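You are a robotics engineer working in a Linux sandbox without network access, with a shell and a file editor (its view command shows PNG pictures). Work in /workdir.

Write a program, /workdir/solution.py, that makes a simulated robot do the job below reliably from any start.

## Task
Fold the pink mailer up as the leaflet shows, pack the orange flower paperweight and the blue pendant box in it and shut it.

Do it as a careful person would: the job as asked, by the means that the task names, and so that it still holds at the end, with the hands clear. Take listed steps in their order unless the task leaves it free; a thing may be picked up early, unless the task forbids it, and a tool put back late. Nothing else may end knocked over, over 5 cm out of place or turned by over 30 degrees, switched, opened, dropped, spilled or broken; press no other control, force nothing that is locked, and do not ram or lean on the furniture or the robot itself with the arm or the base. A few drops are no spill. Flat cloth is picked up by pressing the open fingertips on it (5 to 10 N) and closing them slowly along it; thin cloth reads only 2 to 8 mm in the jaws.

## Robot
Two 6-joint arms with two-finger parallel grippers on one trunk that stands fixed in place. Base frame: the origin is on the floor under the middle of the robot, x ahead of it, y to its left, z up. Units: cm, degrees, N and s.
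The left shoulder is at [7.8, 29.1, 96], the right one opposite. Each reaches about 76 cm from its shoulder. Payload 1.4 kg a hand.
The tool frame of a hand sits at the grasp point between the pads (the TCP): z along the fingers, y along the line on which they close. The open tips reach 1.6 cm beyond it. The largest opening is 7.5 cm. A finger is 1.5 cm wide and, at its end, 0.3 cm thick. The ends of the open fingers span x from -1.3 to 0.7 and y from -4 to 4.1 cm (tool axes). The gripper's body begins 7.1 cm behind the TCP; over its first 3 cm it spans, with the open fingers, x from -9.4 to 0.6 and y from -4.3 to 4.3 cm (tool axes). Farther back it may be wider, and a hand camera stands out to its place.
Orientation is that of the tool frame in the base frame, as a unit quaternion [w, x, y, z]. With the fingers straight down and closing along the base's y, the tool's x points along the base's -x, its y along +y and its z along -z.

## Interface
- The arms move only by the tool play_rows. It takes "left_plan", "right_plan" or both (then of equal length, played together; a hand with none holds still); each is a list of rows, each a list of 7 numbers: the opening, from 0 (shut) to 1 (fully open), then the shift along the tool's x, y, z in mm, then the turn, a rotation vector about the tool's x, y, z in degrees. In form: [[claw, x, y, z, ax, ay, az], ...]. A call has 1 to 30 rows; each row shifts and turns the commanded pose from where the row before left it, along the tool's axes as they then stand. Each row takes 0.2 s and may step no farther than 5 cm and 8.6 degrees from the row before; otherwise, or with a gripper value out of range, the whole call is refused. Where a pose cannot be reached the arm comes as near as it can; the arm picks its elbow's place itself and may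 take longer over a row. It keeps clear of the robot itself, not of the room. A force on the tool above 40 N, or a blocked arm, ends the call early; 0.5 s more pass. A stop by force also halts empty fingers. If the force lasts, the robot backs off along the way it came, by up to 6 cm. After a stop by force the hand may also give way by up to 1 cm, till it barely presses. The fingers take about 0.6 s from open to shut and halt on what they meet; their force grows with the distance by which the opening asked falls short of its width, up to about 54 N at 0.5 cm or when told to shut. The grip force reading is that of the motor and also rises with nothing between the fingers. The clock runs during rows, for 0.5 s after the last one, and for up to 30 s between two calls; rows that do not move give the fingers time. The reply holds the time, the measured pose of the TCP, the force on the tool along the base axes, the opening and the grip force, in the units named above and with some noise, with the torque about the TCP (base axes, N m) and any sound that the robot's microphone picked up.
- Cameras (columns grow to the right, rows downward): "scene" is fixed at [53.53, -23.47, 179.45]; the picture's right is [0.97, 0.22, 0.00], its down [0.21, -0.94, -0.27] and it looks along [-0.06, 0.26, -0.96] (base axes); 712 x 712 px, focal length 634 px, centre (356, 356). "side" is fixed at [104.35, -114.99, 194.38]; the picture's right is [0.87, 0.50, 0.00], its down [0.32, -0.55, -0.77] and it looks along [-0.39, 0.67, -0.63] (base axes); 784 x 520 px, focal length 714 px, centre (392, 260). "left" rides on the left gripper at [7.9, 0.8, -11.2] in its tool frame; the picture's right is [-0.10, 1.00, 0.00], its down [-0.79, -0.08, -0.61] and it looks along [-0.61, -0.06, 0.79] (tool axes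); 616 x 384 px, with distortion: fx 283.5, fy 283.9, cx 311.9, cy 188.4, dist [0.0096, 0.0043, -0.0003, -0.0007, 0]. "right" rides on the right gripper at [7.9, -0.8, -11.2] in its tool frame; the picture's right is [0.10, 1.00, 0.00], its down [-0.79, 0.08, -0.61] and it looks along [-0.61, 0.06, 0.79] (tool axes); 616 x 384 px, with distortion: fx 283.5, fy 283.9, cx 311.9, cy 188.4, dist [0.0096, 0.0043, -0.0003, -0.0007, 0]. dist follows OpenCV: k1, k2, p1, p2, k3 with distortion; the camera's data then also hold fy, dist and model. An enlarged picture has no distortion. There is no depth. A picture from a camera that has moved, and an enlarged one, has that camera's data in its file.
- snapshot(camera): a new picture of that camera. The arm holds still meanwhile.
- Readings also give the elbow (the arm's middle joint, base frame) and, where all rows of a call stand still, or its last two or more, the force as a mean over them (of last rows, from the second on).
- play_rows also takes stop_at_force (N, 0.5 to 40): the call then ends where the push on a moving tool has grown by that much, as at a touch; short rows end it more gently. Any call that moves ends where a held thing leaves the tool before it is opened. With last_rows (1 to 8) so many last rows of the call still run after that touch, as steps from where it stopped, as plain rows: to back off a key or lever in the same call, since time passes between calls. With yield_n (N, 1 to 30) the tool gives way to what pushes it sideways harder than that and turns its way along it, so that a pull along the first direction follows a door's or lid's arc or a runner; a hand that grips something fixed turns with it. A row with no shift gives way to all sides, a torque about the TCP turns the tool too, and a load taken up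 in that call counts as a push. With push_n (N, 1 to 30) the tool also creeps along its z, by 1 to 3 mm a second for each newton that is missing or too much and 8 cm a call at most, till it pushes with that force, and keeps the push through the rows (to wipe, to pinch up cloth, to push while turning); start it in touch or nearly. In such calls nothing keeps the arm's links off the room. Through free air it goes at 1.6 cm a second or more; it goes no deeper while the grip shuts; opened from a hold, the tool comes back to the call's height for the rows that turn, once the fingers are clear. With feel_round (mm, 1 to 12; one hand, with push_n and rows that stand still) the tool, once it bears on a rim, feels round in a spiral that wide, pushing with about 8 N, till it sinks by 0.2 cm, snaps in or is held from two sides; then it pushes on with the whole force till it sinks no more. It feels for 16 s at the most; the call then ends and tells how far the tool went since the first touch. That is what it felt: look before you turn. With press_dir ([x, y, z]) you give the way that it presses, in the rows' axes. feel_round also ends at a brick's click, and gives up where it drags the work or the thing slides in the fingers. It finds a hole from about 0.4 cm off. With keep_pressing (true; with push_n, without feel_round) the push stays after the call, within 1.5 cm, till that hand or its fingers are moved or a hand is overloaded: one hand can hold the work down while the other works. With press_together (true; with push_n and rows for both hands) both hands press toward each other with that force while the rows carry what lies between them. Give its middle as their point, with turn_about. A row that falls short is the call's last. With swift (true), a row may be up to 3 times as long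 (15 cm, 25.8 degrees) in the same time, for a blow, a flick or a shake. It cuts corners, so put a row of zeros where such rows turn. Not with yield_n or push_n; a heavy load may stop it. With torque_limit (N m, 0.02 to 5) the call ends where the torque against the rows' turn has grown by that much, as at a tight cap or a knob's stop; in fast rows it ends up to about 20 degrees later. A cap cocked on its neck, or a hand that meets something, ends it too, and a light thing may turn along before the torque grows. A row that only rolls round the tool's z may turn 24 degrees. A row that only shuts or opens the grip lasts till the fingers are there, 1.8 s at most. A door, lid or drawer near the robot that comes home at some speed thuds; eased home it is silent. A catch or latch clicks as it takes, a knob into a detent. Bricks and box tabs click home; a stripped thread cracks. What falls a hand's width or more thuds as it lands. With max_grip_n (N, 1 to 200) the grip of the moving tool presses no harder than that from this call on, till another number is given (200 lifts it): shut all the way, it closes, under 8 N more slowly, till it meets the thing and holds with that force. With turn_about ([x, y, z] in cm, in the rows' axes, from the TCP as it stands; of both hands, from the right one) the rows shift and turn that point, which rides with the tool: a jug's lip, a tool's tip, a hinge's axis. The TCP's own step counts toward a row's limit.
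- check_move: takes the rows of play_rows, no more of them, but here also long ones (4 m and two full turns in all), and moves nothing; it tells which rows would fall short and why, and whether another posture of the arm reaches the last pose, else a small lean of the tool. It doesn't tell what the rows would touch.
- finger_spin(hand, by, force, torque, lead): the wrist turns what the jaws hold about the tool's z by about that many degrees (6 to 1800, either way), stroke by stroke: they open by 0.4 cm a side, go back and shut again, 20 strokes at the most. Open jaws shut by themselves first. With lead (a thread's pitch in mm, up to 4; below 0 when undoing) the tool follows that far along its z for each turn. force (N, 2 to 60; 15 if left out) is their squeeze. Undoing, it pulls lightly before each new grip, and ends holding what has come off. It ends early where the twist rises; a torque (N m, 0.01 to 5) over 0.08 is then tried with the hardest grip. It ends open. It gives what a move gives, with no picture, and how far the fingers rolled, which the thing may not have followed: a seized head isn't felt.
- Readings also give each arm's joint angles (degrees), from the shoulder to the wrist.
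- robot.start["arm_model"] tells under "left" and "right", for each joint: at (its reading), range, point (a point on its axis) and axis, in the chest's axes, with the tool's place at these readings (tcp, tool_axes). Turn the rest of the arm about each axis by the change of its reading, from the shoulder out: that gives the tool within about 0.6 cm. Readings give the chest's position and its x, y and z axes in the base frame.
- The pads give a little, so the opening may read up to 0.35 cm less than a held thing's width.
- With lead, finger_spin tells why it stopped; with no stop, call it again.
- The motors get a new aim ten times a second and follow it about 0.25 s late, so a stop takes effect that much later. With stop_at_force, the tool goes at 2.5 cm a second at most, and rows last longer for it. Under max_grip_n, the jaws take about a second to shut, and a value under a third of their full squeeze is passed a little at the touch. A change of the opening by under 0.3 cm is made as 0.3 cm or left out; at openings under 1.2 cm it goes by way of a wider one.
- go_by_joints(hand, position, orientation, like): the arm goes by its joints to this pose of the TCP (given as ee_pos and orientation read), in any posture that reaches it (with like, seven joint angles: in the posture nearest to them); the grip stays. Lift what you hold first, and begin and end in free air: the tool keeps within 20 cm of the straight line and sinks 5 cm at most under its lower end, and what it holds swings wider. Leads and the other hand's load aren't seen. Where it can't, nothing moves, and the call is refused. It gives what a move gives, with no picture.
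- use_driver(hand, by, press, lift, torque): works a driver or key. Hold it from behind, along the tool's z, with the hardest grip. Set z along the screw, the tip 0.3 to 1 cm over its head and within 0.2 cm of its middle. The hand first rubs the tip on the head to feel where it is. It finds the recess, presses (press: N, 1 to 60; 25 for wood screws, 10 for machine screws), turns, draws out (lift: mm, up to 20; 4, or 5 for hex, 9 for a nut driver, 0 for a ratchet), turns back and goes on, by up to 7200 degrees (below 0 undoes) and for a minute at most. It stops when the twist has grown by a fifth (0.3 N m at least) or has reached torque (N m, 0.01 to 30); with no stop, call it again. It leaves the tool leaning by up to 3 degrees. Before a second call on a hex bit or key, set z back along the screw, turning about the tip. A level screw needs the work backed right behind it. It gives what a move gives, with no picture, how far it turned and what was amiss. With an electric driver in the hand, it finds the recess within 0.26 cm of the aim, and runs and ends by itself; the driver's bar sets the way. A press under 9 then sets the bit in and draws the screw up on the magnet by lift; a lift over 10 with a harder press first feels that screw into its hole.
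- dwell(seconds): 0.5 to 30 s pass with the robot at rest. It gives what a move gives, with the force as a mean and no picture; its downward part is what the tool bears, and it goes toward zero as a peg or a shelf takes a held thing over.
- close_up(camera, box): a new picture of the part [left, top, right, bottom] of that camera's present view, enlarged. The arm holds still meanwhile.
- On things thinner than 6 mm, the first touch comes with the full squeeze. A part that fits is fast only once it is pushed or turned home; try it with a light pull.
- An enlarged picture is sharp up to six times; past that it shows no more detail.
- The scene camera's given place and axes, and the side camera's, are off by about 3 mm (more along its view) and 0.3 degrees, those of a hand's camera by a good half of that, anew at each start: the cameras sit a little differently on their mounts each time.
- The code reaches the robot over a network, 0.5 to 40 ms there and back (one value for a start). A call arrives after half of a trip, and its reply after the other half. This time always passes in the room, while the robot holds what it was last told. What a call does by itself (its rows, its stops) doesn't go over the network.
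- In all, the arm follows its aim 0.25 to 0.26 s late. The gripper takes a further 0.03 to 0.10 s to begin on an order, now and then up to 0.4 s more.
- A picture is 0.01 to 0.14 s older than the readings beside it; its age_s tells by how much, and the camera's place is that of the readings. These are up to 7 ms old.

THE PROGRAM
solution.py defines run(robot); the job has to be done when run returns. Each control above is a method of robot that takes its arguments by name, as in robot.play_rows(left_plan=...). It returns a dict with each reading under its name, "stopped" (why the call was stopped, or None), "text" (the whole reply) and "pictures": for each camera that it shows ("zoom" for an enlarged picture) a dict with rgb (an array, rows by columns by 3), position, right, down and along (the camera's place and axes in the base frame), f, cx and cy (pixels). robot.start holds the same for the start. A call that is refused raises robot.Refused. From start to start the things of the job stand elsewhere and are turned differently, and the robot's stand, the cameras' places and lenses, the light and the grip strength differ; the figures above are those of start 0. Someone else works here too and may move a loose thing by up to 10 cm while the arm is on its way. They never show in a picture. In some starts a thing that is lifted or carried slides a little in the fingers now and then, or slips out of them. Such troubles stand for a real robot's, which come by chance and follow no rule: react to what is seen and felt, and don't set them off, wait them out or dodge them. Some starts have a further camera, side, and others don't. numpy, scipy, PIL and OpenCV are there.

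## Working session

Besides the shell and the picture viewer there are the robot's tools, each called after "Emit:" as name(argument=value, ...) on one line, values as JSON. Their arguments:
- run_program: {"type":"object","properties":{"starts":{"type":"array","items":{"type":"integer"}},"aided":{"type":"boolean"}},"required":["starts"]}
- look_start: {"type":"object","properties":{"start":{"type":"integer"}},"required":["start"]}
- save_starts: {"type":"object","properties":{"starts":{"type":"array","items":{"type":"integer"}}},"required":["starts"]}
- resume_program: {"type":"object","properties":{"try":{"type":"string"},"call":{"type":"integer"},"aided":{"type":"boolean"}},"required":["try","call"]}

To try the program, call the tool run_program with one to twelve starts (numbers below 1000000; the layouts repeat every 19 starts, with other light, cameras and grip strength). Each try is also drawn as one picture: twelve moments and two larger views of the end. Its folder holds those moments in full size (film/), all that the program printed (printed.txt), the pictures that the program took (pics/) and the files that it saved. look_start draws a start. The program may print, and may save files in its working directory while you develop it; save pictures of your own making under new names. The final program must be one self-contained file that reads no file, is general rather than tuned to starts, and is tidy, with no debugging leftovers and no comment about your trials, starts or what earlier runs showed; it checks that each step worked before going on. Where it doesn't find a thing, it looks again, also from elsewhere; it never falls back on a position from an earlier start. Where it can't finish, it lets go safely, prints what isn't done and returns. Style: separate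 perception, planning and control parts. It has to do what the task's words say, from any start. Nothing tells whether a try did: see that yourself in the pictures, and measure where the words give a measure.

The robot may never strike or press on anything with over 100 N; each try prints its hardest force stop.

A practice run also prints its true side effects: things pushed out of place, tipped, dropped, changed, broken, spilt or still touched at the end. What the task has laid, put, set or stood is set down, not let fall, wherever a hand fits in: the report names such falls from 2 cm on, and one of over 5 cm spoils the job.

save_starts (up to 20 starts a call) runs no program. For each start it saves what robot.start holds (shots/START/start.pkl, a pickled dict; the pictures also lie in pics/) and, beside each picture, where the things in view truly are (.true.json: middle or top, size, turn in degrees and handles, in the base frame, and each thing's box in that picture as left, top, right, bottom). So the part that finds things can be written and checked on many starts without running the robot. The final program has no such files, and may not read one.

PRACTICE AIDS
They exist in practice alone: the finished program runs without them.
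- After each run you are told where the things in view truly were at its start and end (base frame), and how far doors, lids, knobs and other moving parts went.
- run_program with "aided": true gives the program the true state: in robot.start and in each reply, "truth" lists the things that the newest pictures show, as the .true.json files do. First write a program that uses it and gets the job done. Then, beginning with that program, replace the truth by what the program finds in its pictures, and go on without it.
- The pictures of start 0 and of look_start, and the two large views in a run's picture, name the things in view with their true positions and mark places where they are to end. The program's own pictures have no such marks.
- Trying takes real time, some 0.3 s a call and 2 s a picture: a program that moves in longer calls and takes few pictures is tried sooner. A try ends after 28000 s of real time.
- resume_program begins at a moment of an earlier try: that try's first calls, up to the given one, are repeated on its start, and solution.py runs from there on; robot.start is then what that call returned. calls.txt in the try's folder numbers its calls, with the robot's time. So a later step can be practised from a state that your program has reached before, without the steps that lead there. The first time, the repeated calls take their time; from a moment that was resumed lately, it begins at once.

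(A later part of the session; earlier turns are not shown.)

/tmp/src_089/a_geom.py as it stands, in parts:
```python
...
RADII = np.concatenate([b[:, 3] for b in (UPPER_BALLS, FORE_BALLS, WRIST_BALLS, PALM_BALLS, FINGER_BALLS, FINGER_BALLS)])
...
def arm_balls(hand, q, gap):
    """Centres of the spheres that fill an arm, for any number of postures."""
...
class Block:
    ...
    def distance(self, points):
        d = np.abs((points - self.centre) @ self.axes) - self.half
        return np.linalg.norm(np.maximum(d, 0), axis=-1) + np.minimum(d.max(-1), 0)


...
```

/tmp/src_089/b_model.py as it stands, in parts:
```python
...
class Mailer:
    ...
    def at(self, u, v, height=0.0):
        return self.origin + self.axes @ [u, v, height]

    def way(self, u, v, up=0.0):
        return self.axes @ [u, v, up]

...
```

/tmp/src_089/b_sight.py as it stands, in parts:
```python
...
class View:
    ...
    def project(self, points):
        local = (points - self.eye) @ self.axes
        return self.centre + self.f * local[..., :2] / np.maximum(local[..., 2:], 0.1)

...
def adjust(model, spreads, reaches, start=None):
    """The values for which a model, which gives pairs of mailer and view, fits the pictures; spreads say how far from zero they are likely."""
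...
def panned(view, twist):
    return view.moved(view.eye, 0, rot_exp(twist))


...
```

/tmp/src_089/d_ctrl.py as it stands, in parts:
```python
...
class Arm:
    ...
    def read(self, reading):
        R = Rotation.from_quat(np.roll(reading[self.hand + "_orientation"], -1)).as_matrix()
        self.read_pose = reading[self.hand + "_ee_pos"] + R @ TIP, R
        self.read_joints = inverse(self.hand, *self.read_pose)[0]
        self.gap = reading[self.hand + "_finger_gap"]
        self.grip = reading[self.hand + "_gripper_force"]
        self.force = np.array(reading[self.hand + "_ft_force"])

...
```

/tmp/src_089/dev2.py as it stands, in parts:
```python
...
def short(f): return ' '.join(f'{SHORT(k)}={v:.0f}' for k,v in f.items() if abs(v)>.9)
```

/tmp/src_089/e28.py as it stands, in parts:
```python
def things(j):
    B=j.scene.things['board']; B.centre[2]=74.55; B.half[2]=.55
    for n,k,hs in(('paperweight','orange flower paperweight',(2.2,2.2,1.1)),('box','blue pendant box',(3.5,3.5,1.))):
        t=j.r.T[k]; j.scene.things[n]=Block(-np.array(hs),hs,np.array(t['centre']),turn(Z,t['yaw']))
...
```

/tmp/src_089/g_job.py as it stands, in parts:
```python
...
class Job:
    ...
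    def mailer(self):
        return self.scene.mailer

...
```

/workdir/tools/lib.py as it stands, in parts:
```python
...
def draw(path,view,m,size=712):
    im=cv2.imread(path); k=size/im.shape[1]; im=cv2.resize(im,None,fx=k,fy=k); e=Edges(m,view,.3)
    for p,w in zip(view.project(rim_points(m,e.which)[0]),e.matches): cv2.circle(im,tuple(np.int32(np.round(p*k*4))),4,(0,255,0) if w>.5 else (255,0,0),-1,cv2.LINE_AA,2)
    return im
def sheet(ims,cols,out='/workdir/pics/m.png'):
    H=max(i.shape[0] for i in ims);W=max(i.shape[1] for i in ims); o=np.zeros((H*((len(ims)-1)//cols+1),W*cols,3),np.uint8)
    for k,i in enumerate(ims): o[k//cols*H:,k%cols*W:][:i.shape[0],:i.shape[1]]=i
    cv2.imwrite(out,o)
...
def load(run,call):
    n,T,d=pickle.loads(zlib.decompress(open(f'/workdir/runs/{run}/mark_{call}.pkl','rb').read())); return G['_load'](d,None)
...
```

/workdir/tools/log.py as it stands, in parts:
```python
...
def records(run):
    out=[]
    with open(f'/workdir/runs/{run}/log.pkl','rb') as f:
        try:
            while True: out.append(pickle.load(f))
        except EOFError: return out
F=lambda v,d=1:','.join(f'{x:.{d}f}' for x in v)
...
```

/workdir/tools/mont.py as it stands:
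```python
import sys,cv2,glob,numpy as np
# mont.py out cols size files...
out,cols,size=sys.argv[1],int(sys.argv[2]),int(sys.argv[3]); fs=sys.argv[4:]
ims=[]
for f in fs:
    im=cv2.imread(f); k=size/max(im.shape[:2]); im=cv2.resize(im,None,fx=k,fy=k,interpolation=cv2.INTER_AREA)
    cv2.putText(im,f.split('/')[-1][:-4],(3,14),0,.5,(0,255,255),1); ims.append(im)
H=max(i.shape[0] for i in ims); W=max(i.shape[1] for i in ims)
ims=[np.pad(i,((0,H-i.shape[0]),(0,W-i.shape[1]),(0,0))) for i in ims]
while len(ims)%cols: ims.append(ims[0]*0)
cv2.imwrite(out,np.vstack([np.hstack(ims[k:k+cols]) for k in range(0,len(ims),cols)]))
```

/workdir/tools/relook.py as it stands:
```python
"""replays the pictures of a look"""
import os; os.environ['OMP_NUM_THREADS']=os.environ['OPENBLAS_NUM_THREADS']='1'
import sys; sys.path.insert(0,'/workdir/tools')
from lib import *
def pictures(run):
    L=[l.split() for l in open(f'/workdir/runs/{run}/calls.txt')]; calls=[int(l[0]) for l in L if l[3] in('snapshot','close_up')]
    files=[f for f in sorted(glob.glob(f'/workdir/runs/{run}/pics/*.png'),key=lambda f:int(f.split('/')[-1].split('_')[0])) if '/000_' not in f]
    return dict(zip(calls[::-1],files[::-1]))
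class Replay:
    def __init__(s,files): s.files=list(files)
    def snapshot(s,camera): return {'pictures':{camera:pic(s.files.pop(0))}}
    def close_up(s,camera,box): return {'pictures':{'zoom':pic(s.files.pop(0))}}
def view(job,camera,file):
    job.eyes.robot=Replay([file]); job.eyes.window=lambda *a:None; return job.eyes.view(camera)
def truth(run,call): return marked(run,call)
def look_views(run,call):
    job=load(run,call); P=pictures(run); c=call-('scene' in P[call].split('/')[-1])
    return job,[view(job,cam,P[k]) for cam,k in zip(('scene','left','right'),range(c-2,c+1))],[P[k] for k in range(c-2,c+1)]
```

```bash
cd /workdir && ./py <<'EOF'
from relook import *
ims=[]
for call in (73,84,110):
    job,views,files=look_views('089_start45',call)
    print(call,short(job.mailer.folds))
    for v,f in zip(views,files): ims.append(draw(f,v,job.mailer,420))
sheet(ims,3)
EOF
```

```text
73 FW=-3 L=1 TF=-2 RFE=1 RLW=-2 LBE=3 LOW=2
84 FW=-3 TF=-1 RFE=2 ROW=1 RWT=-1 RLW=-1 LBE=4 LOW=20 LLW=-4
110 FW=17 BW=1 L=-1 RFE=2 ROW=2 RWT=-2 RIW=-1 LBE=5 LOW=32 LLW=-4
```

View /workdir/pics/m.png

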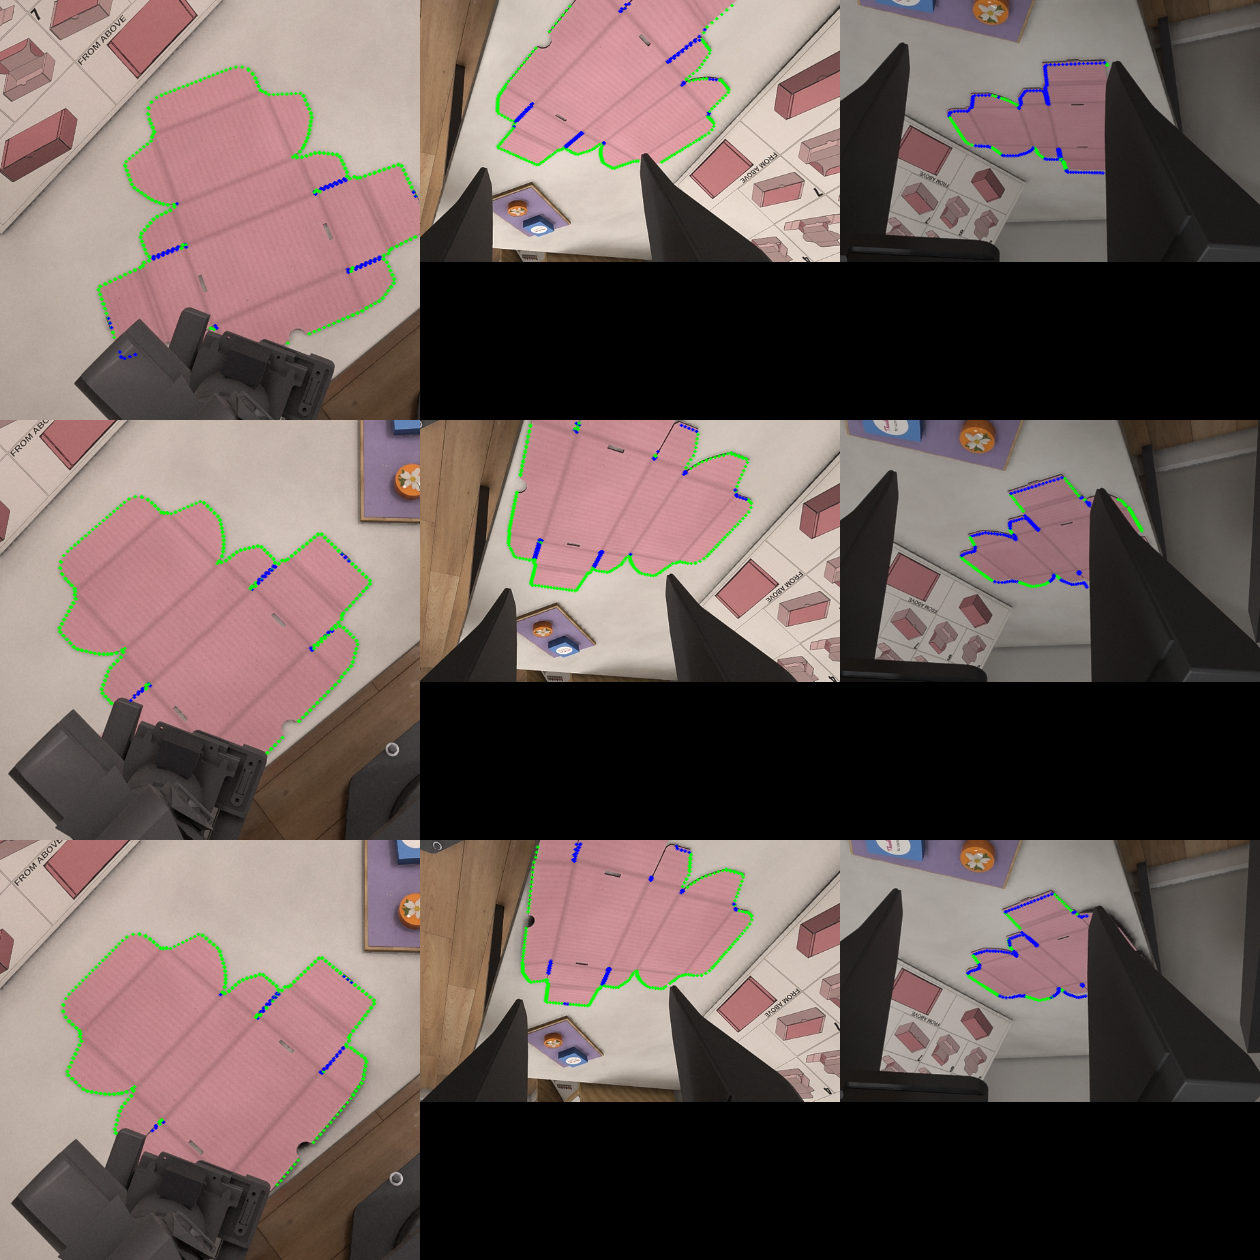

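```bash
cd /workdir && for s in 38 39 40 41 42 43 44 46 48; do echo "== $s"; python3 tools/brief.py 089_start$s | sed 's/the held thing left the tool; the commanded pose is now the measured one/LEFT/g; s/stopped in row [0-9]* //g; s/ERR.*#/#/; s/=> [-0-9.,]* /=> /; s/mv \[[^]]*\] //g; s/<[0-9]* \[.heard: click.\]>/click/' | awk '/bend the tuck/{exit} {print}' | cut -c1-150 | python3 -c "
import sys,re,collections
L=sys.stdin.read().split('\n'); names=[re.match(r'[a-z ]*',l).group(0).strip() for l in L]; c=collections.Counter(names)
for l,n in zip(L,names):
    if '!!' in l or '<' in l or (n and c[n]>1): print(l)
"; done
```

```text
== 38
lift front wall @58 [l0] => #74
lift front wall @74 [l0] <84 ['(left hand): the force on the tool passed its limit at 40 N (the readings are from after> !!an arm was stopped by what 
back wall @153 [l34] => LBE=31 BW=30 #186
back wall @186 [l15] => BW=45 #210
roll in the right side @398 (shift0.1) =>  #412
[r39] <460 ['right short: row 4 (row 4: the arm would meet the other arm; short by 0.3 cm and 1.0 degrees)']> !!an arm fell short <461 ['right short: 
roll in the right side @472 [r29] click => BW=90 RWT=80 RIW=99 #519
[r10] !!the orange flower paperweight isn't where it was =>  #602
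[r10] !!the orange flower paperweight isn't where it was =>  #613
[r10] !!the orange flower paperweight isn't where it was =>  #624
[r10] !!the orange flower paperweight isn't where it was =>  #635
[r10] !!the orange flower paperweight isn't where it was =>  #646
[r10] !!the orange flower paperweight isn't where it was =>  #657
[r10] !!the orange flower paperweight isn't where it was =>  #668
[r10] !!the orange flower paperweight isn't where it was =>  #679
== 39
front wall @122 [r13] <137 ['(right hand): the arm was blocked; the commanded pose is now the measured one']> !!an arm was stopped by what it met => F
front wall @146 [r12] => FW=96 RFE=-44 LFE=-44 #182
raise the edge of a back ear @182 [l21] => LBE=13 #198
raise the edge of a back ear @198 [l20] => LBE=26 #214
== 40
back wall @144 [r34] => RBE=31 BW=31 #175
back wall @175 [r21] => BW=38 #198
[r23] <442 ['(right hand): LEFT'> click => BW=87 RIW=99 ROW=90 RWT=80 #467
roll in the left side @467 [l28] <510 ['(left hand): LEFT']> click => LIW=100 LOW=90 LWT=79 #531
== 41
right lid wing @571 [r15] => LWT=85 LIW=94 #592
right lid wing @592 [r16] => RLW=90 LWT=88 LIW=91 #613
== 42
back wall @142 [r30] => RBE=32 LFE=-18 BW=28 #174
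back wall @174 [r18] => BW=35 #197
== 43
front wall @91 (drag7.5) => #102
front wall @159 [r12] => FW=95 RFE=-41 LFE=-41 #193
== 44
front wall @74 [l26] => FW=48 #103
front wall @103 [l15] => FW=81 #130
front wall @130 (shift0.2) =>  #144
== 46
lift front wall @58 [l3] => FW=13 #74
lift front wall @74 [l4] => FW=29 #90
[r42] !!the jaws missed the blue pendant box =>  #529
[r27] !!the blue pendant box isn't where it was =>  #539
== 48
<4 ['the left forearm leant on something, up to 18 N']> <5 ['the left forearm leant on something, up to 19 N']> <7 ['the left forearm leant on somethi
front wall @109 (drag7.9) =>  #119
front wall @146 [r26] => FW=88 RFE=-14 LFE=-14 #177
```

```bash
cd /workdir && ./py <<'EOF'
from relook import *
ims=[]
for run,call in (('089_start45',73),('089_start45',191),('089_start45',207)):
    job,views,files=look_views(run,call); m=job.mailer
    for v,f in list(zip(views,files))[:2]:
        if ims and len(ims)%2==1: v=panned(v,adjust(lambda x:[(m,panned(v,x))],[.5]*3,(.8,.5,.3)))
        g=np.linspace(-4,4,400); P=m.at(11,5.4,.3)+g[None,:,None]*m.way(1,0)-g[:,None,None]*m.way(0,1)
        im=cv2.remap(cv2.imread(f),np.float32(v.project(P)),None,cv2.INTER_CUBIC)
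        for vv,c in ((5.28,(0,255,0)),(5.5,(255,0,0))):
            y=int(200-(vv-5.4)*50); cv2.line(im,(60,y),(100,y),c,1)
        ims.append(im)
sheet(ims[::2]+ims[1::2],3)
EOF
```

```text
(no output)
```

View /workdir/pics/m.png

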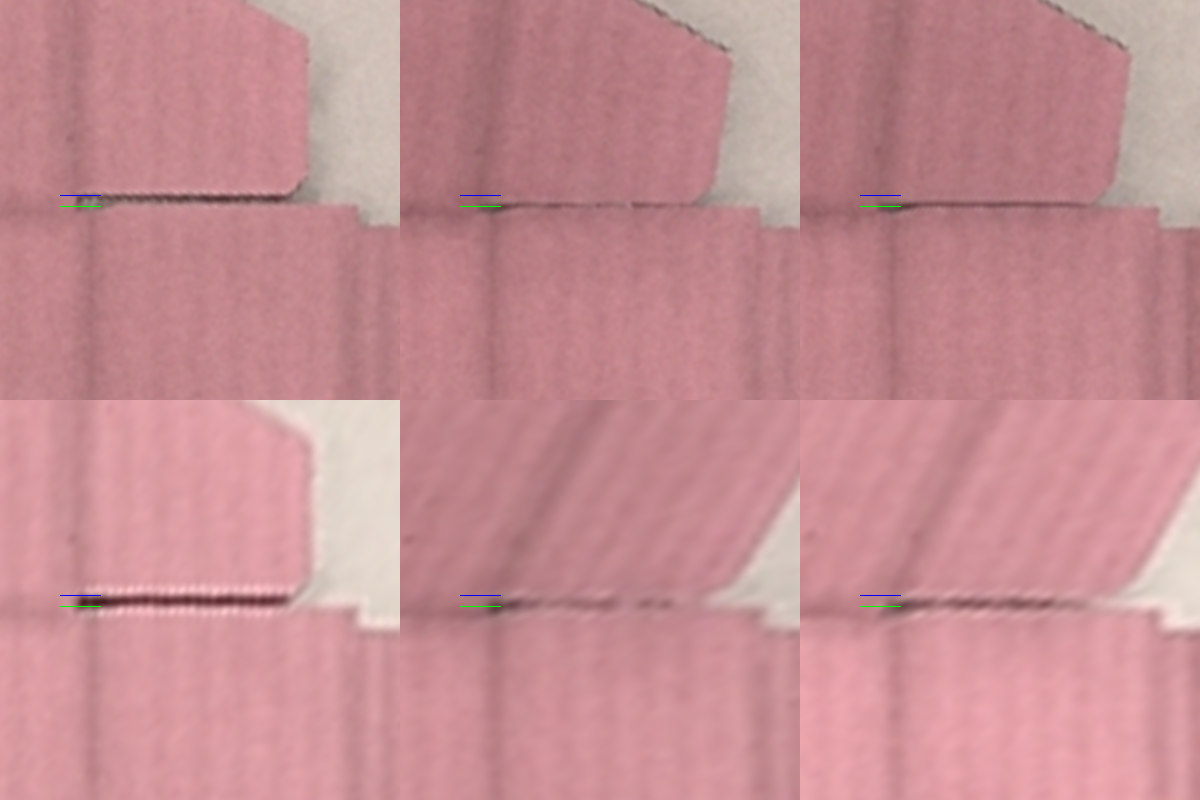

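```bash
cd /workdir && f(){ python3 tools/log.py $1 $2 $3 | grep -v "afresh" | sed 's/stopped in row/S/;s/the held thing left the tool; the commanded pose is now the measured one/LEFT/' | cut -c1-200; }; echo 48; head -c 1500 runs/089_start48/printed.txt; head -12 runs/089_start48/calls.txt | cut -c1-200; ./py <<'EOF'
from log import *
for r in records('089_start48')[:8]: print(r['n'],r['chain'],[(h,F(x['tip']),F(x['q'],0)) for h,x in r['arms'].items()],r['text'])
EOF
echo 38; python3 tools/brief.py 089_start38 | head -5 | cut -c1-260; f 089_start38 58 90
```

```text
48
STAGE find the things
TEXT 4 ['the left forearm leant on something, up to 18 N']
TEXT 5 ['the left forearm leant on something, up to 19 N']
TEXT 7 ['the left forearm leant on something, up to 17 N']
   in_place [ 0.  0. -0.] 0.82 459
   calibrate 0.69 cpu 12.1
LOOK [ 25.88  -7.4  -59.23] FW=2 ROW=2 RWT=-2 RIW=-2 LFE=13 LLW=-2 cpu 3.6
TRUE [ 26.6  -7.8 -60. ]  | err [-0.72  0.4   0.77] LFE=13
MARK 62  stage 0 t 0 real 138
STAGE free the blank
STAGE fold up the front wall
STEP raise the edge of the front wall call 62
   find_place [ 30  12 -54] cpu 0.5
  move to [ 30  12 -54]
   plan_move (array([ 33.64,  -0.89, -26.25]), 'left', np.float64(10.7), [array([ 0. , 15.5,  0.3]), array([17.  , -0.  ,  0.36])]) cpu 2.7
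   in_place [ 0.02  0.01 -0.01] 0.66 358
LOOK [ 32.99  -0.05 -33.01] BW=1 L=-1 ROW=2 RWT=-1 RIW=-1 LFE=9 LOW=1 LLW=-1 cpu 1.8
TRUE [ 33.8  -0.5 -33. ]  | err [-0.81  0.45 -0.01] LFE=9
MARK 73  stage 2 t 0 real 193
   plan_move (array([ 30.,  12., -54.]), 'left', np.float64(9.3), [array([-0. , 15.5,  0.3]), array([17.  , -0.  ,  0.43])]) cpu 3.5
   in_place [ 0.01 -0.    0.01] 0.68 458
LOOK [ 29.98   8.88 -44.7 ] FW=2 BW=1 L=-2 RFE=1 RBE=1 ROW=2 RWT=-1 RIW=-1 LFE=5 LOW=2 LLW=-2 cpu 1.9
TRUE [ 30.8   8.5 -45. ]  | err [-0.82  0.38  0.3 ] LFE=5
MARK 83  stage 2 t 0 real 239
   plan_move (array([ 30.,  12., -54.]), 'left', np.float64(8.1), [array([-11.5 ,  -0.  ,   0.54]), array([17.  , -0.  ,  0.35])]) cpu 3.1
   in_place [ 0.02 -0.03  0.1 ] 0.54 387
LOOK [ 30.29  11.22 -1 2.9 s play_rows
2 5.7 s play_rows
3 5.8 s snapshot
4 8.7 s play_rows
5 10.7 s play_rows
6 10.7 s snapshot
7 13.8 s play_rows
8 14.5 s go_by_joints
9 16.7 s play_rows
10 17.4 s go_by_joints
11 17.5 s close_up
12 17.6 s close_up
1 ['travel'] [('left', '30.8,32.1,102.6', '-9,-13,101,78,72,-66'), ('right', '29.6,-30.4,100.3', '-1,2,94,84,90,-2')] []
2 ['travel'] [('left', '30.8,32.1,102.6', '-9,-13,102,78,72,-66'), ('right', '30.6,-32.0,102.2', '-9,-12,102,78,72,-66')] []
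4 ['travel'] [('left', '26.4,44.3,103.1', '-39,-13,100,78,73,-64'), ('right', '30.6,-32.0,102.2', '-9,-12,102,78,72,-66')] ['the left forearm leant on something, up to 18 N']
5 ['travel'] [('left', '26.4,44.3,103.1', '-39,-13,100,78,73,-64'), ('right', '25.0,-45.8,102.2', '-43,-13,102,77,73,-65')] ['the left forearm leant on something, up to 19 N']
7 ['rest', 'travel'] [('left', '30.5,31.9,102.1', '-9,-12,102,78,72,-66'), ('right', '25.0,-45.8,102.2', '-43,-13,102,77,73,-65')] ['the left forearm leant on something, up to 17 N']
8 ['rest', 'send_afresh'] [('left', '30.5,32.0,102.1', '-9,-12,102,78,72,-66'), ('right', '25.0,-45.8,102.2', '-43,-13,102,77,73,-65')] []
9 ['rest', 'travel'] [('left', '30.5,32.1,102.2', '-9,-12,102,78,72,-66'), ('right', '30.8,-31.9,101.9', '-9,-12,102,77,72,-66')] []
10 ['rest', 'send_afresh'] [('left', '30.5,32.1,102.2', '-9,-12,102,78,72,-66'), ('right', '30.8,-32.0,101.9', '-9,-12,102,78,72,-66')] []
38
=> 39.1,13.8,-58 #58
lift front wall @58 [l0] => 38.7,13.4,-58 #74
lift front wall @74 [l0] <84 ['stopped in row 2 (left hand): the force on the tool passed its limit at 40 N (the readings are from after> !!an arm was stopped by what it met => 38.5,13.3,-57 FW=22 #92
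front wall @92 [r9] => 38.7,13.2,-57 FW=94 RFE=-37 LFE=-37 #124
raise the edge of a back ear @124 mv [ 38 15 -78] (shift0.1) => 37.9,14.5,-78 #137
59 approach>travel
61 lift_edge |L -3.2,-7.8,0.5 lag 0.2,0.3,0.1 ld 0,0,0 f -0,-0,-3 g 7.50/0
62 lift_edge>trim |L -3.1,-7.7,0.4 lag 0.1,0.3,0.2 ld 0,0,0 f -2,-0,1 g 7.50/0
63 lift_edge>trim |L -3.1,-7.6,0.4 lag 0.1,0.1,0.2 ld 0,0,0 f -5,-2,2 g 7.50/0
64 lift_edge |L -3.5,-7.7,0.0 lag 0.5,0.2,0.2 ld 0,0,-25 f 1,1,-28 g 7.48/0
65 lift_edge>set_jaws |L -3.4,-7.6,0.0 lag 0.4,0.1,0.2 ld 0,0,-25 f 1,1,-29 g 6.39/15
66 lift_edge |L -3.1,-5.2,0.8 lag 0.1,-1.4,1.9 ld 0,0,-25 f 2,2,-20 g 2.18/0
67 lift_edge>wait
68 lift_edge |L -3.0,-7.0,2.6 lag -0.0,0.5,0.1 ld 0,0,-25 f 1,1,-24 g 7.30/0
69 lift_edge |L -2.7,-6.6,5.6 lag -0.3,0.1,0.2 ld 0,0,0 f -1,2,2 g 7.46/0
70 rest>travel
75 approach>travel
77 lift_edge |L -3.1,-7.7,0.4 lag 0.1,0.2,0.2 ld 0,0,0 f -1,0,-3 g 7.46/0
78 lift_edge>trim |L -3.1,-7.7,0.4 lag 0.1,0.2,0.2 ld 0,0,0 f -4,-1,1 g 7.46/0
79 lift_edge>trim |L -3.3,-7.5,0.3 lag 0.3,0.0,0.3 ld 0,0,0 f 2,1,3 g 7.46/0
80 lift_edge |L -3.5,-7.7,0.0 lag 0.5,0.3,0.2 ld 0,0,-25 f -2,-0,-28 g 7.46/0
81 lift_edge>set_jaws |L -3.5,-7.7,0.0 lag 0.5,0.2,0.2 ld 0,0,-25 f -1,3,-28 g 6.30/16
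82 lift_edge |L -3.2,-7.1,1.8 lag 0.2,0.5,1.0 ld 0,0,-25 f 2,6,-22 g 4.90/16
83 lift_edge>wait
84 lift_edge |L -3.1,-8.1,3.1 lag 0.1,1.5,-0.3 ld 0,0,-25 f -0,-1,-3 g 7.47/0 S 2 (left hand): the force on the tool passed its limit at 40 N (the readings are from after the stop); the commanded pose
85 release>let_go |L -3.4,-4.7,5.4 lag -0.1,-0.3,0.9 ld 0,0,0 f 0,2,2 g 7.50/0
87 rest>travel
```

```bash
cd /workdir && ls runs/089_start48/pics | head -8; ls runs/089_start48/film; python3 tools/mont.py pics/m.png 2 620 runs/089_start48/pics/000_scene.png runs/089_start48/film/00_0s.png $(ls runs/089_start48/pics/0*_scene.png | sed -n 2,3p); sed -n '/^def find_leaflet/,$p' src/b_things.py; ./py <<'EOF'
from lib import *
job=load('089_start48',62); 
for n,b in job.scene.things.items(): print(n,b.centre,b.half,b.axes[:2,0])
q=np.array([-39,-13,100,78,73,-64.]); B=arm_balls('left',q,7.5); print((job.scene.things['wall'].distance(B)-RADII)[:20]); print(B[:15])
EOF
```

```text
000_left.json
000_left.png
000_right.json
000_right.png
000_scene.json
000_scene.png
000_side.json
000_side.png
00_0s.png
01_44s.png
02_141s.png
03_211s.png
04_330s.png
05_576s.png
06_692s.png
07_857s.png
08_969s.png
09_1182s.png
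10_1548s.png
11_1645s.png
def find_leaflet(view, mailer):
    """The leaflet's stand as an obstacle, or None; it is known by the places of its drawings."""
    drawings = np.array([pixels.mean(0) for pixels in patches(opened(view.pink > 0.25, 5), 60) if len(pixels) * (view.depth(mailer.origin) / view.f) ** 2 < 150])
    axes = turn(Z, np.arange(-170, -9)) @ turn(X, -LEAFLET_SLANT)
    layouts, options = np.insert(DRAWINGS, 1, 0, 1) @ transpose(axes), [(2.6, None, None)]
    for spot, k in product(drawings[:4], range(len(DRAWINGS))):
        feet = view.on_level(spot, TABLE + layouts[0, k, 2]) - layouts[:, k]
        misses = np.linalg.norm(view.project(feet[:, None] + layouts)[..., None, :] - drawings, axis=-1).min(-1) * view.depth(feet)[:, None] / view.f
        misses = np.minimum(misses, 4).mean(1)
        options.append((misses.min(), feet[misses.argmin()], axes[misses.argmin()]))
    _, foot, axes = min(options, key=lambda option: option[0])
    return None if foot is None else Block((-21, 0, 0), (21, 25, 31), foot, axes)


def find_table(view, leaflet, middle):
    """The table's near right corner and its axes: along the front edge to the right, to the back, and up.

    Where the right edge is out of view, it is reckoned from a place that is about midway along the table.
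    """
    facing = round(np.degrees(np.arctan2(leaflet.axes[1, 0], leaflet.axes[0, 0])))
    board = cv2.dilate(np.uint8(opened(purple(view), 5)), np.ones((31, 31))) > 0
    wood = opened((view.vivid > 0.2) & (view.green > 1.1 * view.blue), 7) & ~board
    top = cv2.blur(np.float32((view.bright > 0.6) & (view.vivid < 0.15)), (3, 3))
    beyond_it = np.maximum(wood, 0.35 * opened(view.bright < 0.4, 7))
    along, back, options = np.arange(80, -40.0, -1), np.arange(-40, 60.0), []
    for yaw in range(facing - 25, facing + 26):
        axes = turn(Z, yaw)
        places = middle + along[:, None, None] * axes[:, 0] + back[:, None] * axes[:, 1]
        on, off = (view.read(layer, view.project(places)) for layer in (top, beyond_it))
        right, front = (on[2:] * off[:-2]).sum(1)[:40], (on[:, 2:] * off[:, :-2]).sum(0)[:40]
        right = np.maximum(right, 8 * (along[1:41] == TABLE_WIDTH // 2))
        options.append((right.max() + front.max(), places[right.argmax() + 1, front.argmax() + 1], axes))
    return max(options, key=lambda option: option[0])[1:]
leaflet [73.85 -1.66 81.17] [21.  12.5 15.5] [ 0.09 -1.  ]
wall [ 52.31  55.18 134.  ] [15. 45. 60.] [ 0. -1.]
board [ 33.41 -46.22  74.55] [11.    6.5   0.55] [-0.29  0.96]
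blue pendant box [ 32.05 -41.41  76.1 ] [2.5 3.5 1. ] [0.93 0.37]
orange flower paperweight [ 35.17 -51.94  76.2 ] [2.2 2.2 1.1] [0.71 0.71]
[  6.12   7.08   8.11   9.19   7.39   4.59   2.02  -0.55  -3.11  -5.21  -7.07  -8.75 -10.08 -11.78  -7.25  -6.54  -6.75   0.05  -3.07  -6.2 ]
[[  6.16  30.13 103.79]
 [  5.08  29.26 109.77]
 [  4.01  28.39 115.75]
 [  2.94  27.52 121.72]
 [  5.04  29.23 127.37]
 [  8.34  31.89 127.72]
 [ 11.63  34.56 128.07]
 [ 14.92  37.23 128.41]
 [ 18.22  39.89 128.76]
 [ 22.46  41.79 129.  ]
 [ 20.95  43.65 129.  ]
 [ 25.29  45.62 127.23]
 [ 26.58  46.66 123.01]
 [ 28.68  48.36 123.74]
 [ 23.2   43.93 121.85]]
```

View /workdir/pics/m.png

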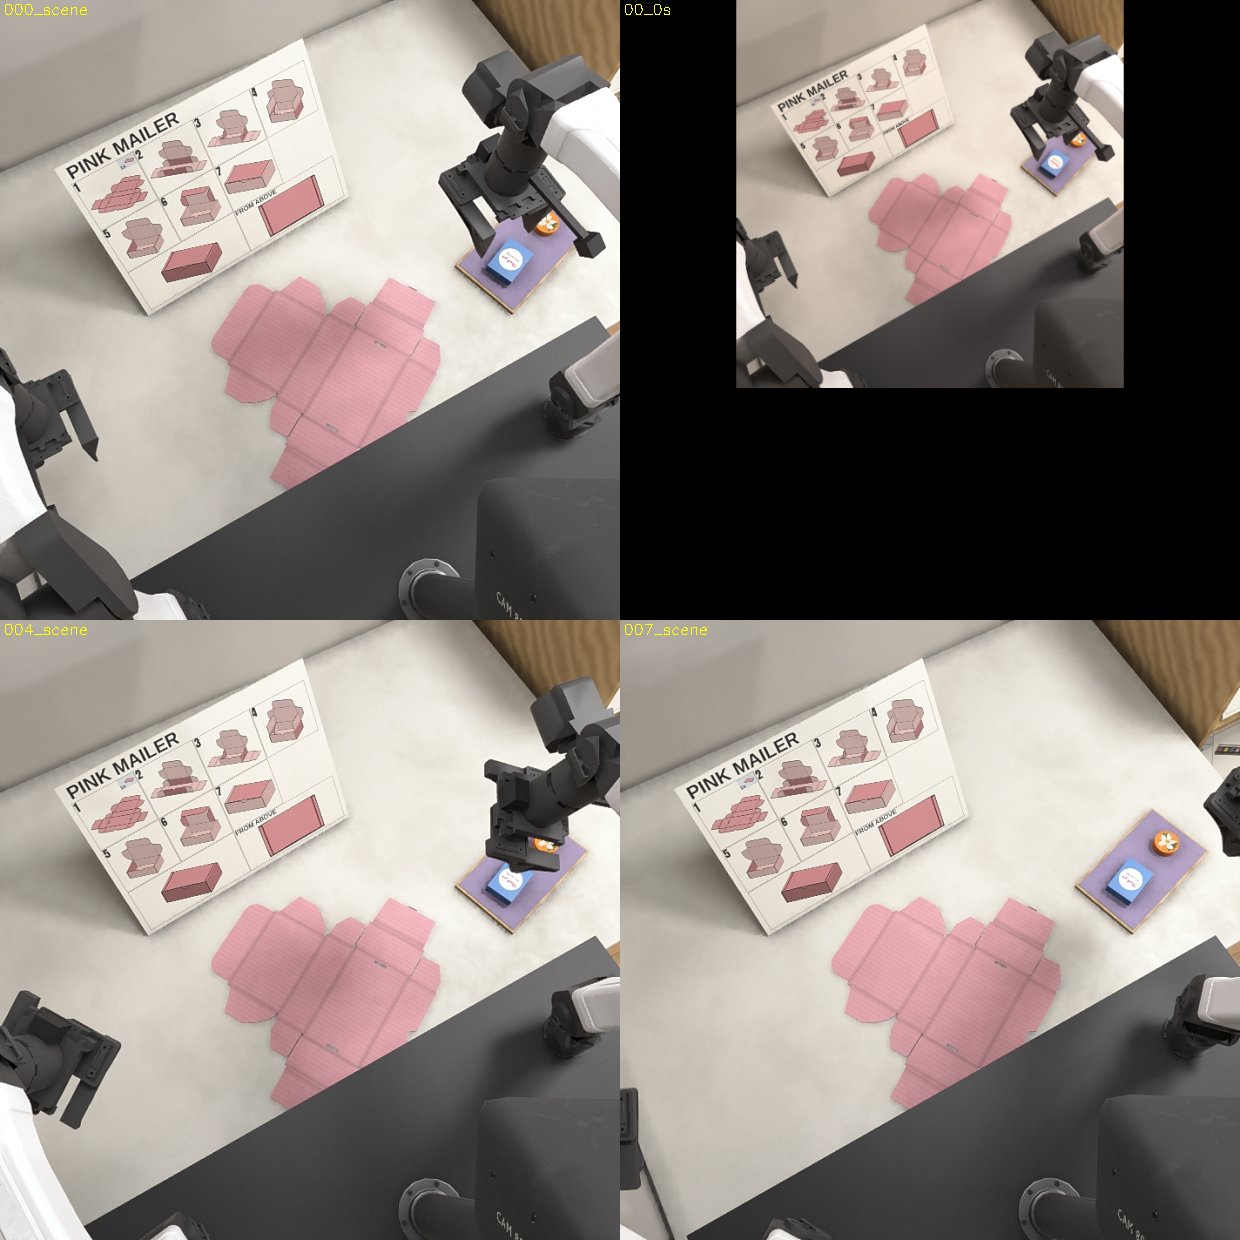

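```bash
cd /workdir && f(){ python3 tools/log.py $1 $2 $3 $4| grep -v "afresh\|travel\|trim" | sed 's/stopped in row/S/;s/the held thing left the tool; the commanded pose is now the measured one/LEFT/' | cut -c1-200; }; echo 39; python3 tools/brief.py 089_start39 | sed -n 2,8p | cut -c1-200;  f 089_start39 122 140; echo 44; python3 tools/brief.py 089_start44 | sed -n 2,7p | cut -c1-200; f 089_start44 74 100; echo 46;  python3 tools/brief.py 089_start46 460 | head -8 | cut -c1-200; f 089_start46 494 529; sed -n '1,/^def find_leaflet/p' src/b_things.py
```

```text
39
lift front wall @106 [l1] => 38.1,6.0,-65 FW=16 #122
front wall @122 [r13] <137 ['stopped in row 2 (right hand): the arm was blocked; the commanded pose is now the measured one']> !!an arm was stopped by what it met => 38.3,6.3,-64 FW=41 #146
front wall @146 [r12] => 38.4,6.3,-64 FW=96 RFE=-44 LFE=-44 #182
raise the edge of a back ear @182 [l21] => 38.4,6.0,-65 LBE=13 #198
raise the edge of a back ear @198 [l20] => 38.3,5.8,-65 LBE=26 #214
back wall @214 [l19] => 38.2,5.8,-66 BW=44 #243
lift left inner wall @243 mv [ 38 12 -78] (shift0.1) => 38.4,11.8,-78 BW=41 #255
126 take_hold>enter |L -3.8,2.7,0.7 lag 0.3,0.1,-0.1 ld 0,0,0 f -0,0,-3 g 4.98/0
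127 sweep>take_hold |L -4.0,2.5,0.3 lag 0.5,0.3,0.4 ld 0,0,-19 f -1,1,-20 g 4.98/1
130 sweep |R 2.8,-10.5,0.6 lag -0.1,1.1,0.3 ld 0,0,0 f -6,15,-14 g 0.00/42
132 push_along>work |L -4.1,2.4,0.2 lag 0.6,0.4,0.5 ld -0,-2,-19 f -0,-2,-20 g 4.98/0 |R 2.9,-10.3,1.0 lag -0.2,1.4,0.8 ld 0,2,4 f -1,10,4 g 0.00/42
133 push_along>work |L -4.1,2.3,0.2 lag 0.6,0.5,0.5 ld 1,-4,-19 f 1,-3,-20 g 4.98/0 |R 2.9,-10.2,1.1 lag -0.2,1.4,0.7 ld -1,4,4 f -3,12,3 g 0.00/42
134 push_along>work |L -4.1,2.2,0.2 lag 0.6,0.6,0.5 ld 1,-5,-19 f 3,-4,-20 g 4.98/0 |R 2.9,-10.1,1.2 lag -0.2,1.3,0.6 ld -1,5,5 f -3,13,5 g 0.00/42
135 push_along>work |L -4.1,2.2,0.2 lag 0.6,0.6,0.5 ld 1,-5,-19 f 1,-5,-21 g 4.98/0 |R 2.9,-10.0,1.3 lag -0.2,1.2,0.5 ld -1,5,7 f -4,13,2 g 0.00/42
136 push_along>work |L -4.3,2.3,0.2 lag 0.8,0.5,0.5 ld 1,-6,-19 f 1,-5,-20 g 5.01/1 |R 2.8,-9.2,2.5 lag -0.1,0.3,-0.7 ld -1,6,9 f -6,17,-1 g 0.00/42
137 push_along>work |L -4.1,2.7,0.6 lag 0.6,0.1,0.0 ld 1,-8,-19 f 2,-1,-4 g 4.98/0 |R 1.1,-1.6,9.1 lag 1.6,-6.2,-6.2 ld -1,8,6 f 1,-3,-1 g 0.00/43 S 2 (right hand): the arm was blocked; the commanded 
138 release>let_go |L -4.0,2.3,2.5 lag -0.0,0.5,0.6 ld 0,0,0 f 0,-1,2 g 4.98/0
44
lift front wall @58 [r7] => 38.7,15.9,-102 FW=14 ERR [0.82, 0.01, -0.42] #74
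front wall @74 [l26] => 38.8,15.9,-102 FW=48 ERR [0.76, 0.04, -0.45] #103
front wall @103 [l15] => 38.9,16.0,-103 FW=81 ERR [0.76, 0.04, -0.15] #130
front wall @130 mv [ 38 18 -78] (shift0.2) => 37.1,17.7,-78  ERR [0.83, 0.03, -0.07] #144
[r4] => 37.2,17.7,-78 FW=95 RFE=-41 LFE=-41 ERR [0.74, 0.02, -0.07] #170
raise the edge of a back ear @170 [l28] => 37.2,16.9,-78 LBE=22 ERR [0.82, -0.01, -0.59] #186
78 take_hold>enter |R 1.4,2.6,1.0 lag 0.1,0.2,-0.3 ld 0,0,0 f 0,-0,-3 g 5.00/0
80 sweep>take_hold |R 1.9,2.2,0.3 lag -0.4,0.6,0.4 ld 0,0,-19 f -2,1,-21 g 5.00/0
83 sweep |L -2.5,-10.2,0.5 lag -0.2,0.8,0.3 ld 0,0,0 f 2,7,-7 g 0.00/39
85 push_along>work |L -2.2,-9.8,1.8 lag -0.5,1.0,0.0 ld 0,2,4 f 4,4,2 g 0.00/40 |R 1.9,2.1,0.2 lag -0.4,0.7,0.4 ld -0,-2,-19 f -2,-1,-21 g 5.00/0
86 push_along>work |L -2.2,-9.7,1.8 lag -0.5,1.2,0.4 ld 0,3,3 f 4,11,2 g 0.00/40 |R 1.9,2.0,0.2 lag -0.4,0.8,0.4 ld -0,-3,-19 f -2,-1,-21 g 5.00/0
87 push_along>work |L -2.2,-9.7,1.8 lag -0.5,1.2,0.4 ld 0,4,5 f 3,11,4 g 0.00/39 |R 1.8,2.0,0.3 lag -0.3,0.8,0.4 ld -0,-4,-19 f -6,-0,-22 g 5.00/0
88 push_along>work |L -2.2,-9.4,2.4 lag -0.5,1.0,-0.1 ld 0,5,6 f 5,14,1 g 0.00/39 |R 1.8,2.0,0.3 lag -0.3,0.8,0.4 ld -0,-5,-19 f 1,-5,-22 g 5.00/0
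89 push_along>work |L -2.2,-9.2,2.7 lag -0.5,1.3,0.1 ld 0,6,5 f 4,17,1 g 0.00/40 |R 1.8,1.8,0.3 lag -0.3,1.0,0.4 ld -0,-6,-19 f 0,-6,-22 g 5.00/0
90 push_along>work |L -2.2,-8.8,3.1 lag -0.5,1.1,-0.2 ld 0,7,6 f 4,18,-1 g 0.00/39 |R 1.8,1.8,0.3 lag -0.3,1.0,0.4 ld -0,-7,-19 f -1,-7,-22 g 5.03/1
91 push_along>work |L -2.2,-6.0,4.7 lag -0.5,-1.3,-1.5 ld 0,9,6 f 0,8,7 g 0.00/39 |R 1.8,1.7,0.3 lag -0.3,1.1,0.4 ld -0,-9,-19 f -3,-7,-23 g 5.03/1
92 push_along>work |L -4.0,3.2,8.9 lag 1.3,-8.0,-5.2 ld 0,11,-1 f 1,5,-2 g 0.00/39 |R 1.7,1.5,0.3 lag -0.2,1.3,0.3 ld -0,-11,-19 f -1,-9,-22 g 5.03/3
93 push_along>work |L -3.7,-0.5,3.5 lag 1.0,-1.9,-0.5 ld 1,8,-7 f -0,-0,-3 g 0.00/40 |R 1.7,1.5,0.3 lag -0.2,1.3,0.4 ld -1,-8,-19 f -1,-4,-20 g 5.03/1
94 push_along>work |L -3.4,-0.6,1.5 lag 0.7,-0.9,0.4 ld 1,5,-9 f 0,4,-3 g 0.00/40 |R 1.6,1.8,0.4 lag -0.1,1.0,0.3 ld -1,-5,-19 f -6,2,-17 g 5.00/0
95 sweep>wait
96 sweep>work |L -3.5,-9.1,7.6 lag -0.0,-0.4,-0.1 ld 0,0,0 f -2,-4,1 g 0.00/39 |R 1.8,2.4,0.4 lag -0.3,0.4,0.3 ld 0,0,-19 f 0,1,-16 g 5.00/0
97 sweep>let_go |R 1.3,2.7,2.7 lag 0.2,0.1,0.4 ld 0,0,0 f 1,0,2 g 5.00/0
46
roll in the left side @412 [l28] <461 ['heard: click']> => 39.9,10.4,-83 LIW=99 LOW=90 LWT=80 ERR [0.33, 0.25, 0.12] RWT-27 RIW+20 LWT-9 LIW+21 #472
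[r11] => 39.8,10.3,-82  ERR [0.31, 0.18, 0.19] RWT-27 RIW+21 LWT-9 LIW+22 #494
mv [ 43 14 -82] (shift0.9) => 42.4,13.3,-83  ERR [0.33, 0.25, 0.52] RWT-27 RIW+21 LWT-10 LIW+22 #513
[r42] !!the jaws missed the blue pendant box => 42.4,13.3,-83  ERR [0.34, 0.26, 0.5] RWT-26 RIW+21 LWT-10 LIW+22 #529
[r27] !!the blue pendant box isn't where it was => 42.4,13.3,-83  ERR [0.33, 0.26, 0.51] RWT-26 RIW+21 LWT-10 LIW+22 #539
[r29] => 42.4,13.3,-83  ERR [0.33, 0.26, 0.51] RWT-26 RIW+21 LWT-10 LIW+22 #561
[l11] => 42.4,13.5,-83  ERR [0.23, 0.22, 0.23] RWT-26 RIW+21 LWT-11 LIW+23 #583
bend the left lid wing @585 [l14] => 42.0,13.5,-83 LLW=63 ERR [0.32, 0.21, 0.11] RWT-26 RIW+21 LWT-11 LIW+23 #605
503 shift>enter |L -3.0,-5.4,3.5 lag -0.0,0.3,-0.2 ld 0,0,0 f -1,1,-2 g 3.44/0
505 pinch>set_jaws |L -3.0,-5.2,3.2 lag 0.0,0.1,0.1 ld 0,0,0 f -4,-2,-0 g 0.29/19
506 shift |L -5.9,-2.1,3.3 lag -0.2,0.4,-0.0 ld 0,0,0 f 3,4,-1 g 0.29/19
507 shift>let_go |L -5.7,-1.7,3.5 lag -0.3,-0.0,-0.2 ld 0,0,0 f 3,5,-0 g 3.37/0
508 shift>let_go |L -5.6,-1.5,7.9 lag -0.5,-0.3,-0.1 ld 0,0,0 f 1,1,3 g 3.37/0
516 carry>take_item |R 20.8,15.0,4.4 lag 0.0,0.4,0.1 ld 0,0,0 f -1,4,-3 g 7.45/0
520 carry>take_item |R 20.7,15.7,2.3 lag 0.2,-0.1,-0.6 ld 0,0,0 f 0,-1,-3 g 7.45/0
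522 take_item>set_jaws |R 20.8,15.7,1.9 lag 0.1,-0.1,-0.2 ld 0,0,0 f 1,-2,-3 g 5.06/12
523 carry>take_item |R 20.8,15.4,6.8 lag 0.2,0.3,1.0 ld 0,0,0 f -0,2,4 g 7.45/0
524 release>let_go |R 23.7,14.3,10.3 lag 0.1,0.0,0.8 ld 0,0,0 f 2,-14,0 g 7.45/0


# ============================================================================ perception: the other things

WEIGHT, BOX = "orange flower paperweight", "blue pendant box"
BOARD_HALF, BOARD_HEIGHT = (11, 6.5), 1.1
SHAPES = {  # outline and height
    "board": (np.array([(1, 1), (-1, 1), (-1, -1), (1, -1)]) * BOARD_HALF, BOARD_HEIGHT),
    BOX: (np.array([(1, 1), (-1, 1), (-1, -1), (1, -1)]) * [2.5, 3.5], 2.0),
    WEIGHT: (2.2 * np.array([(cos(a), sin(a)) for a in range(0, 360, 15)]), 2.2),
}
LEAFLET_SLANT, TABLE_WIDTH = 30, 111
DRAWINGS = np.array([(10.1, 5.5), (-10.3, 5.3)] + [(x, 14.3) for x in (-15.3, -5.2, 4.9)] + [(x, 21.9) for x in (-15.3, -5.2, 4.9, 15)])


class Thing:
    """An upright prism, and the middle of its foot."""

    def __init__(self, name, foot, yaw):
        self.name, self.foot, self.yaw, self.axes = name, np.array(foot, float), yaw, turn(Z, yaw)
        self.outline, self.height = SHAPES[name]

    def corners(self):
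        return self.foot + np.array([(x, y, z) for x, y in self.outline for z in (0, self.height)]) @ self.axes.T

    def block(self):
        return Block([*self.outline.min(0), 0], [*self.outline.max(0), self.height], self.foot, self.axes)


def fit_thing(view, name, pixels, level):
    """The thing on a level whose outline fits a patch best, and by how many cm it misses."""
    ways = np.array([(cos(a), sin(a)) for a in range(0, 360, 10)]).T
    middle = view.on_level((pixels.min(0) + pixels.max(0)) / 2, level + SHAPES[name][1] / 2)
    extent, scale = (pixels @ ways).max(0), view.depth(middle) / view.f
    thing = lambda x: Thing(name, (x[0], x[1], level), x[2])
    misses = lambda x: ((view.project(thing(x).corners()) @ ways).max(0) - extent) * scale
    best = min((least_squares(misses, [*middle[:2], yaw], loss="soft_l1", f_scale=0.15) for yaw in (0, 45, 90, 135)), key=lambda fit: fit.cost)
    return thing(best.x), np.abs(best.fun).mean()


def purple(view):
    return (view.blue > 1.2 * view.green) & (view.red > 0.97 * view.green) & (view.blue > 1.08 * view.red)


def find_board(view, known=None):
    """The board that the items are offered on; the known one if what shows of it still fits that."""
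    for pixels in patches(opened(purple(view), 3))[:1]:
        felt = view.on_level(pixels, TABLE + BOARD_HEIGHT)
        middle, (length, width), yaw = cv2.minAreaRect(np.float32(felt[:, :2]))
        if min(length, width) > 9 and not (known and known.block().distance(felt).max() < 0.6):
            return Thing("board", (*middle, TABLE), yaw + 90 * (width > length))
    return known


def find_item(view, name, level, tray):
    """The paperweight or the box, or None; level gives the height of what carries a thing at a place, tray the tray's rim."""
    red, green, blue = view.red, view.green, view.blue
    if name == WEIGHT:
        colours = [(red > (1 + 1.9 * tint) * green) & (green > (1 + tint) * blue) & (red > 0.45) for tint in (0.15, 0.06)]
    else:
        colours = [(blue > (1 + 2.5 * tint) * red) & (green > (1 + tint) * red) & (blue > 0.25) for tint in (0.1, 0.035)]
    width = max(3, 2 * round(0.25 * view.f / (view.eye[2] - TABLE)) + 1)
    backdrop = np.zeros(red.shape, np.uint8)
    for pixels in patches(opened(purple(view), 3))[:1] + [np.int32(view.project(tray))] * bool(view.depth(tray).min() > 2):
        cv2.fillConvexPoly(backdrop, cv2.convexHull(pixels), 1)
    pale = (cv2.erode(backdrop, np.ones((3, 3))) > 0) & (green > 0.88 * blue) & (green > 0.86 * red) & (green > 0.8)  # print or glare
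    fits = []
    for colour in colours:
        for pixels in patches(cv2.morphologyEx(np.uint8(opened(colour, 3) | opened(colour | pale, width)), cv2.MORPH_CLOSE, np.ones((5, 5))))[:8]:
            if colours[1][pixels[:, 1], pixels[:, 0]].mean() > 0.12:
                fits.append(fit_thing(view, name, cv2.convexHull(pixels)[:, 0], level(view.on_level(pixels.mean(0), TABLE + 2))))
    thing, miss = min(fits, key=lambda fit: fit[1], default=(None, 9))
    return thing if miss < 0.3 else None


def find_leaflet(view, mailer):
```

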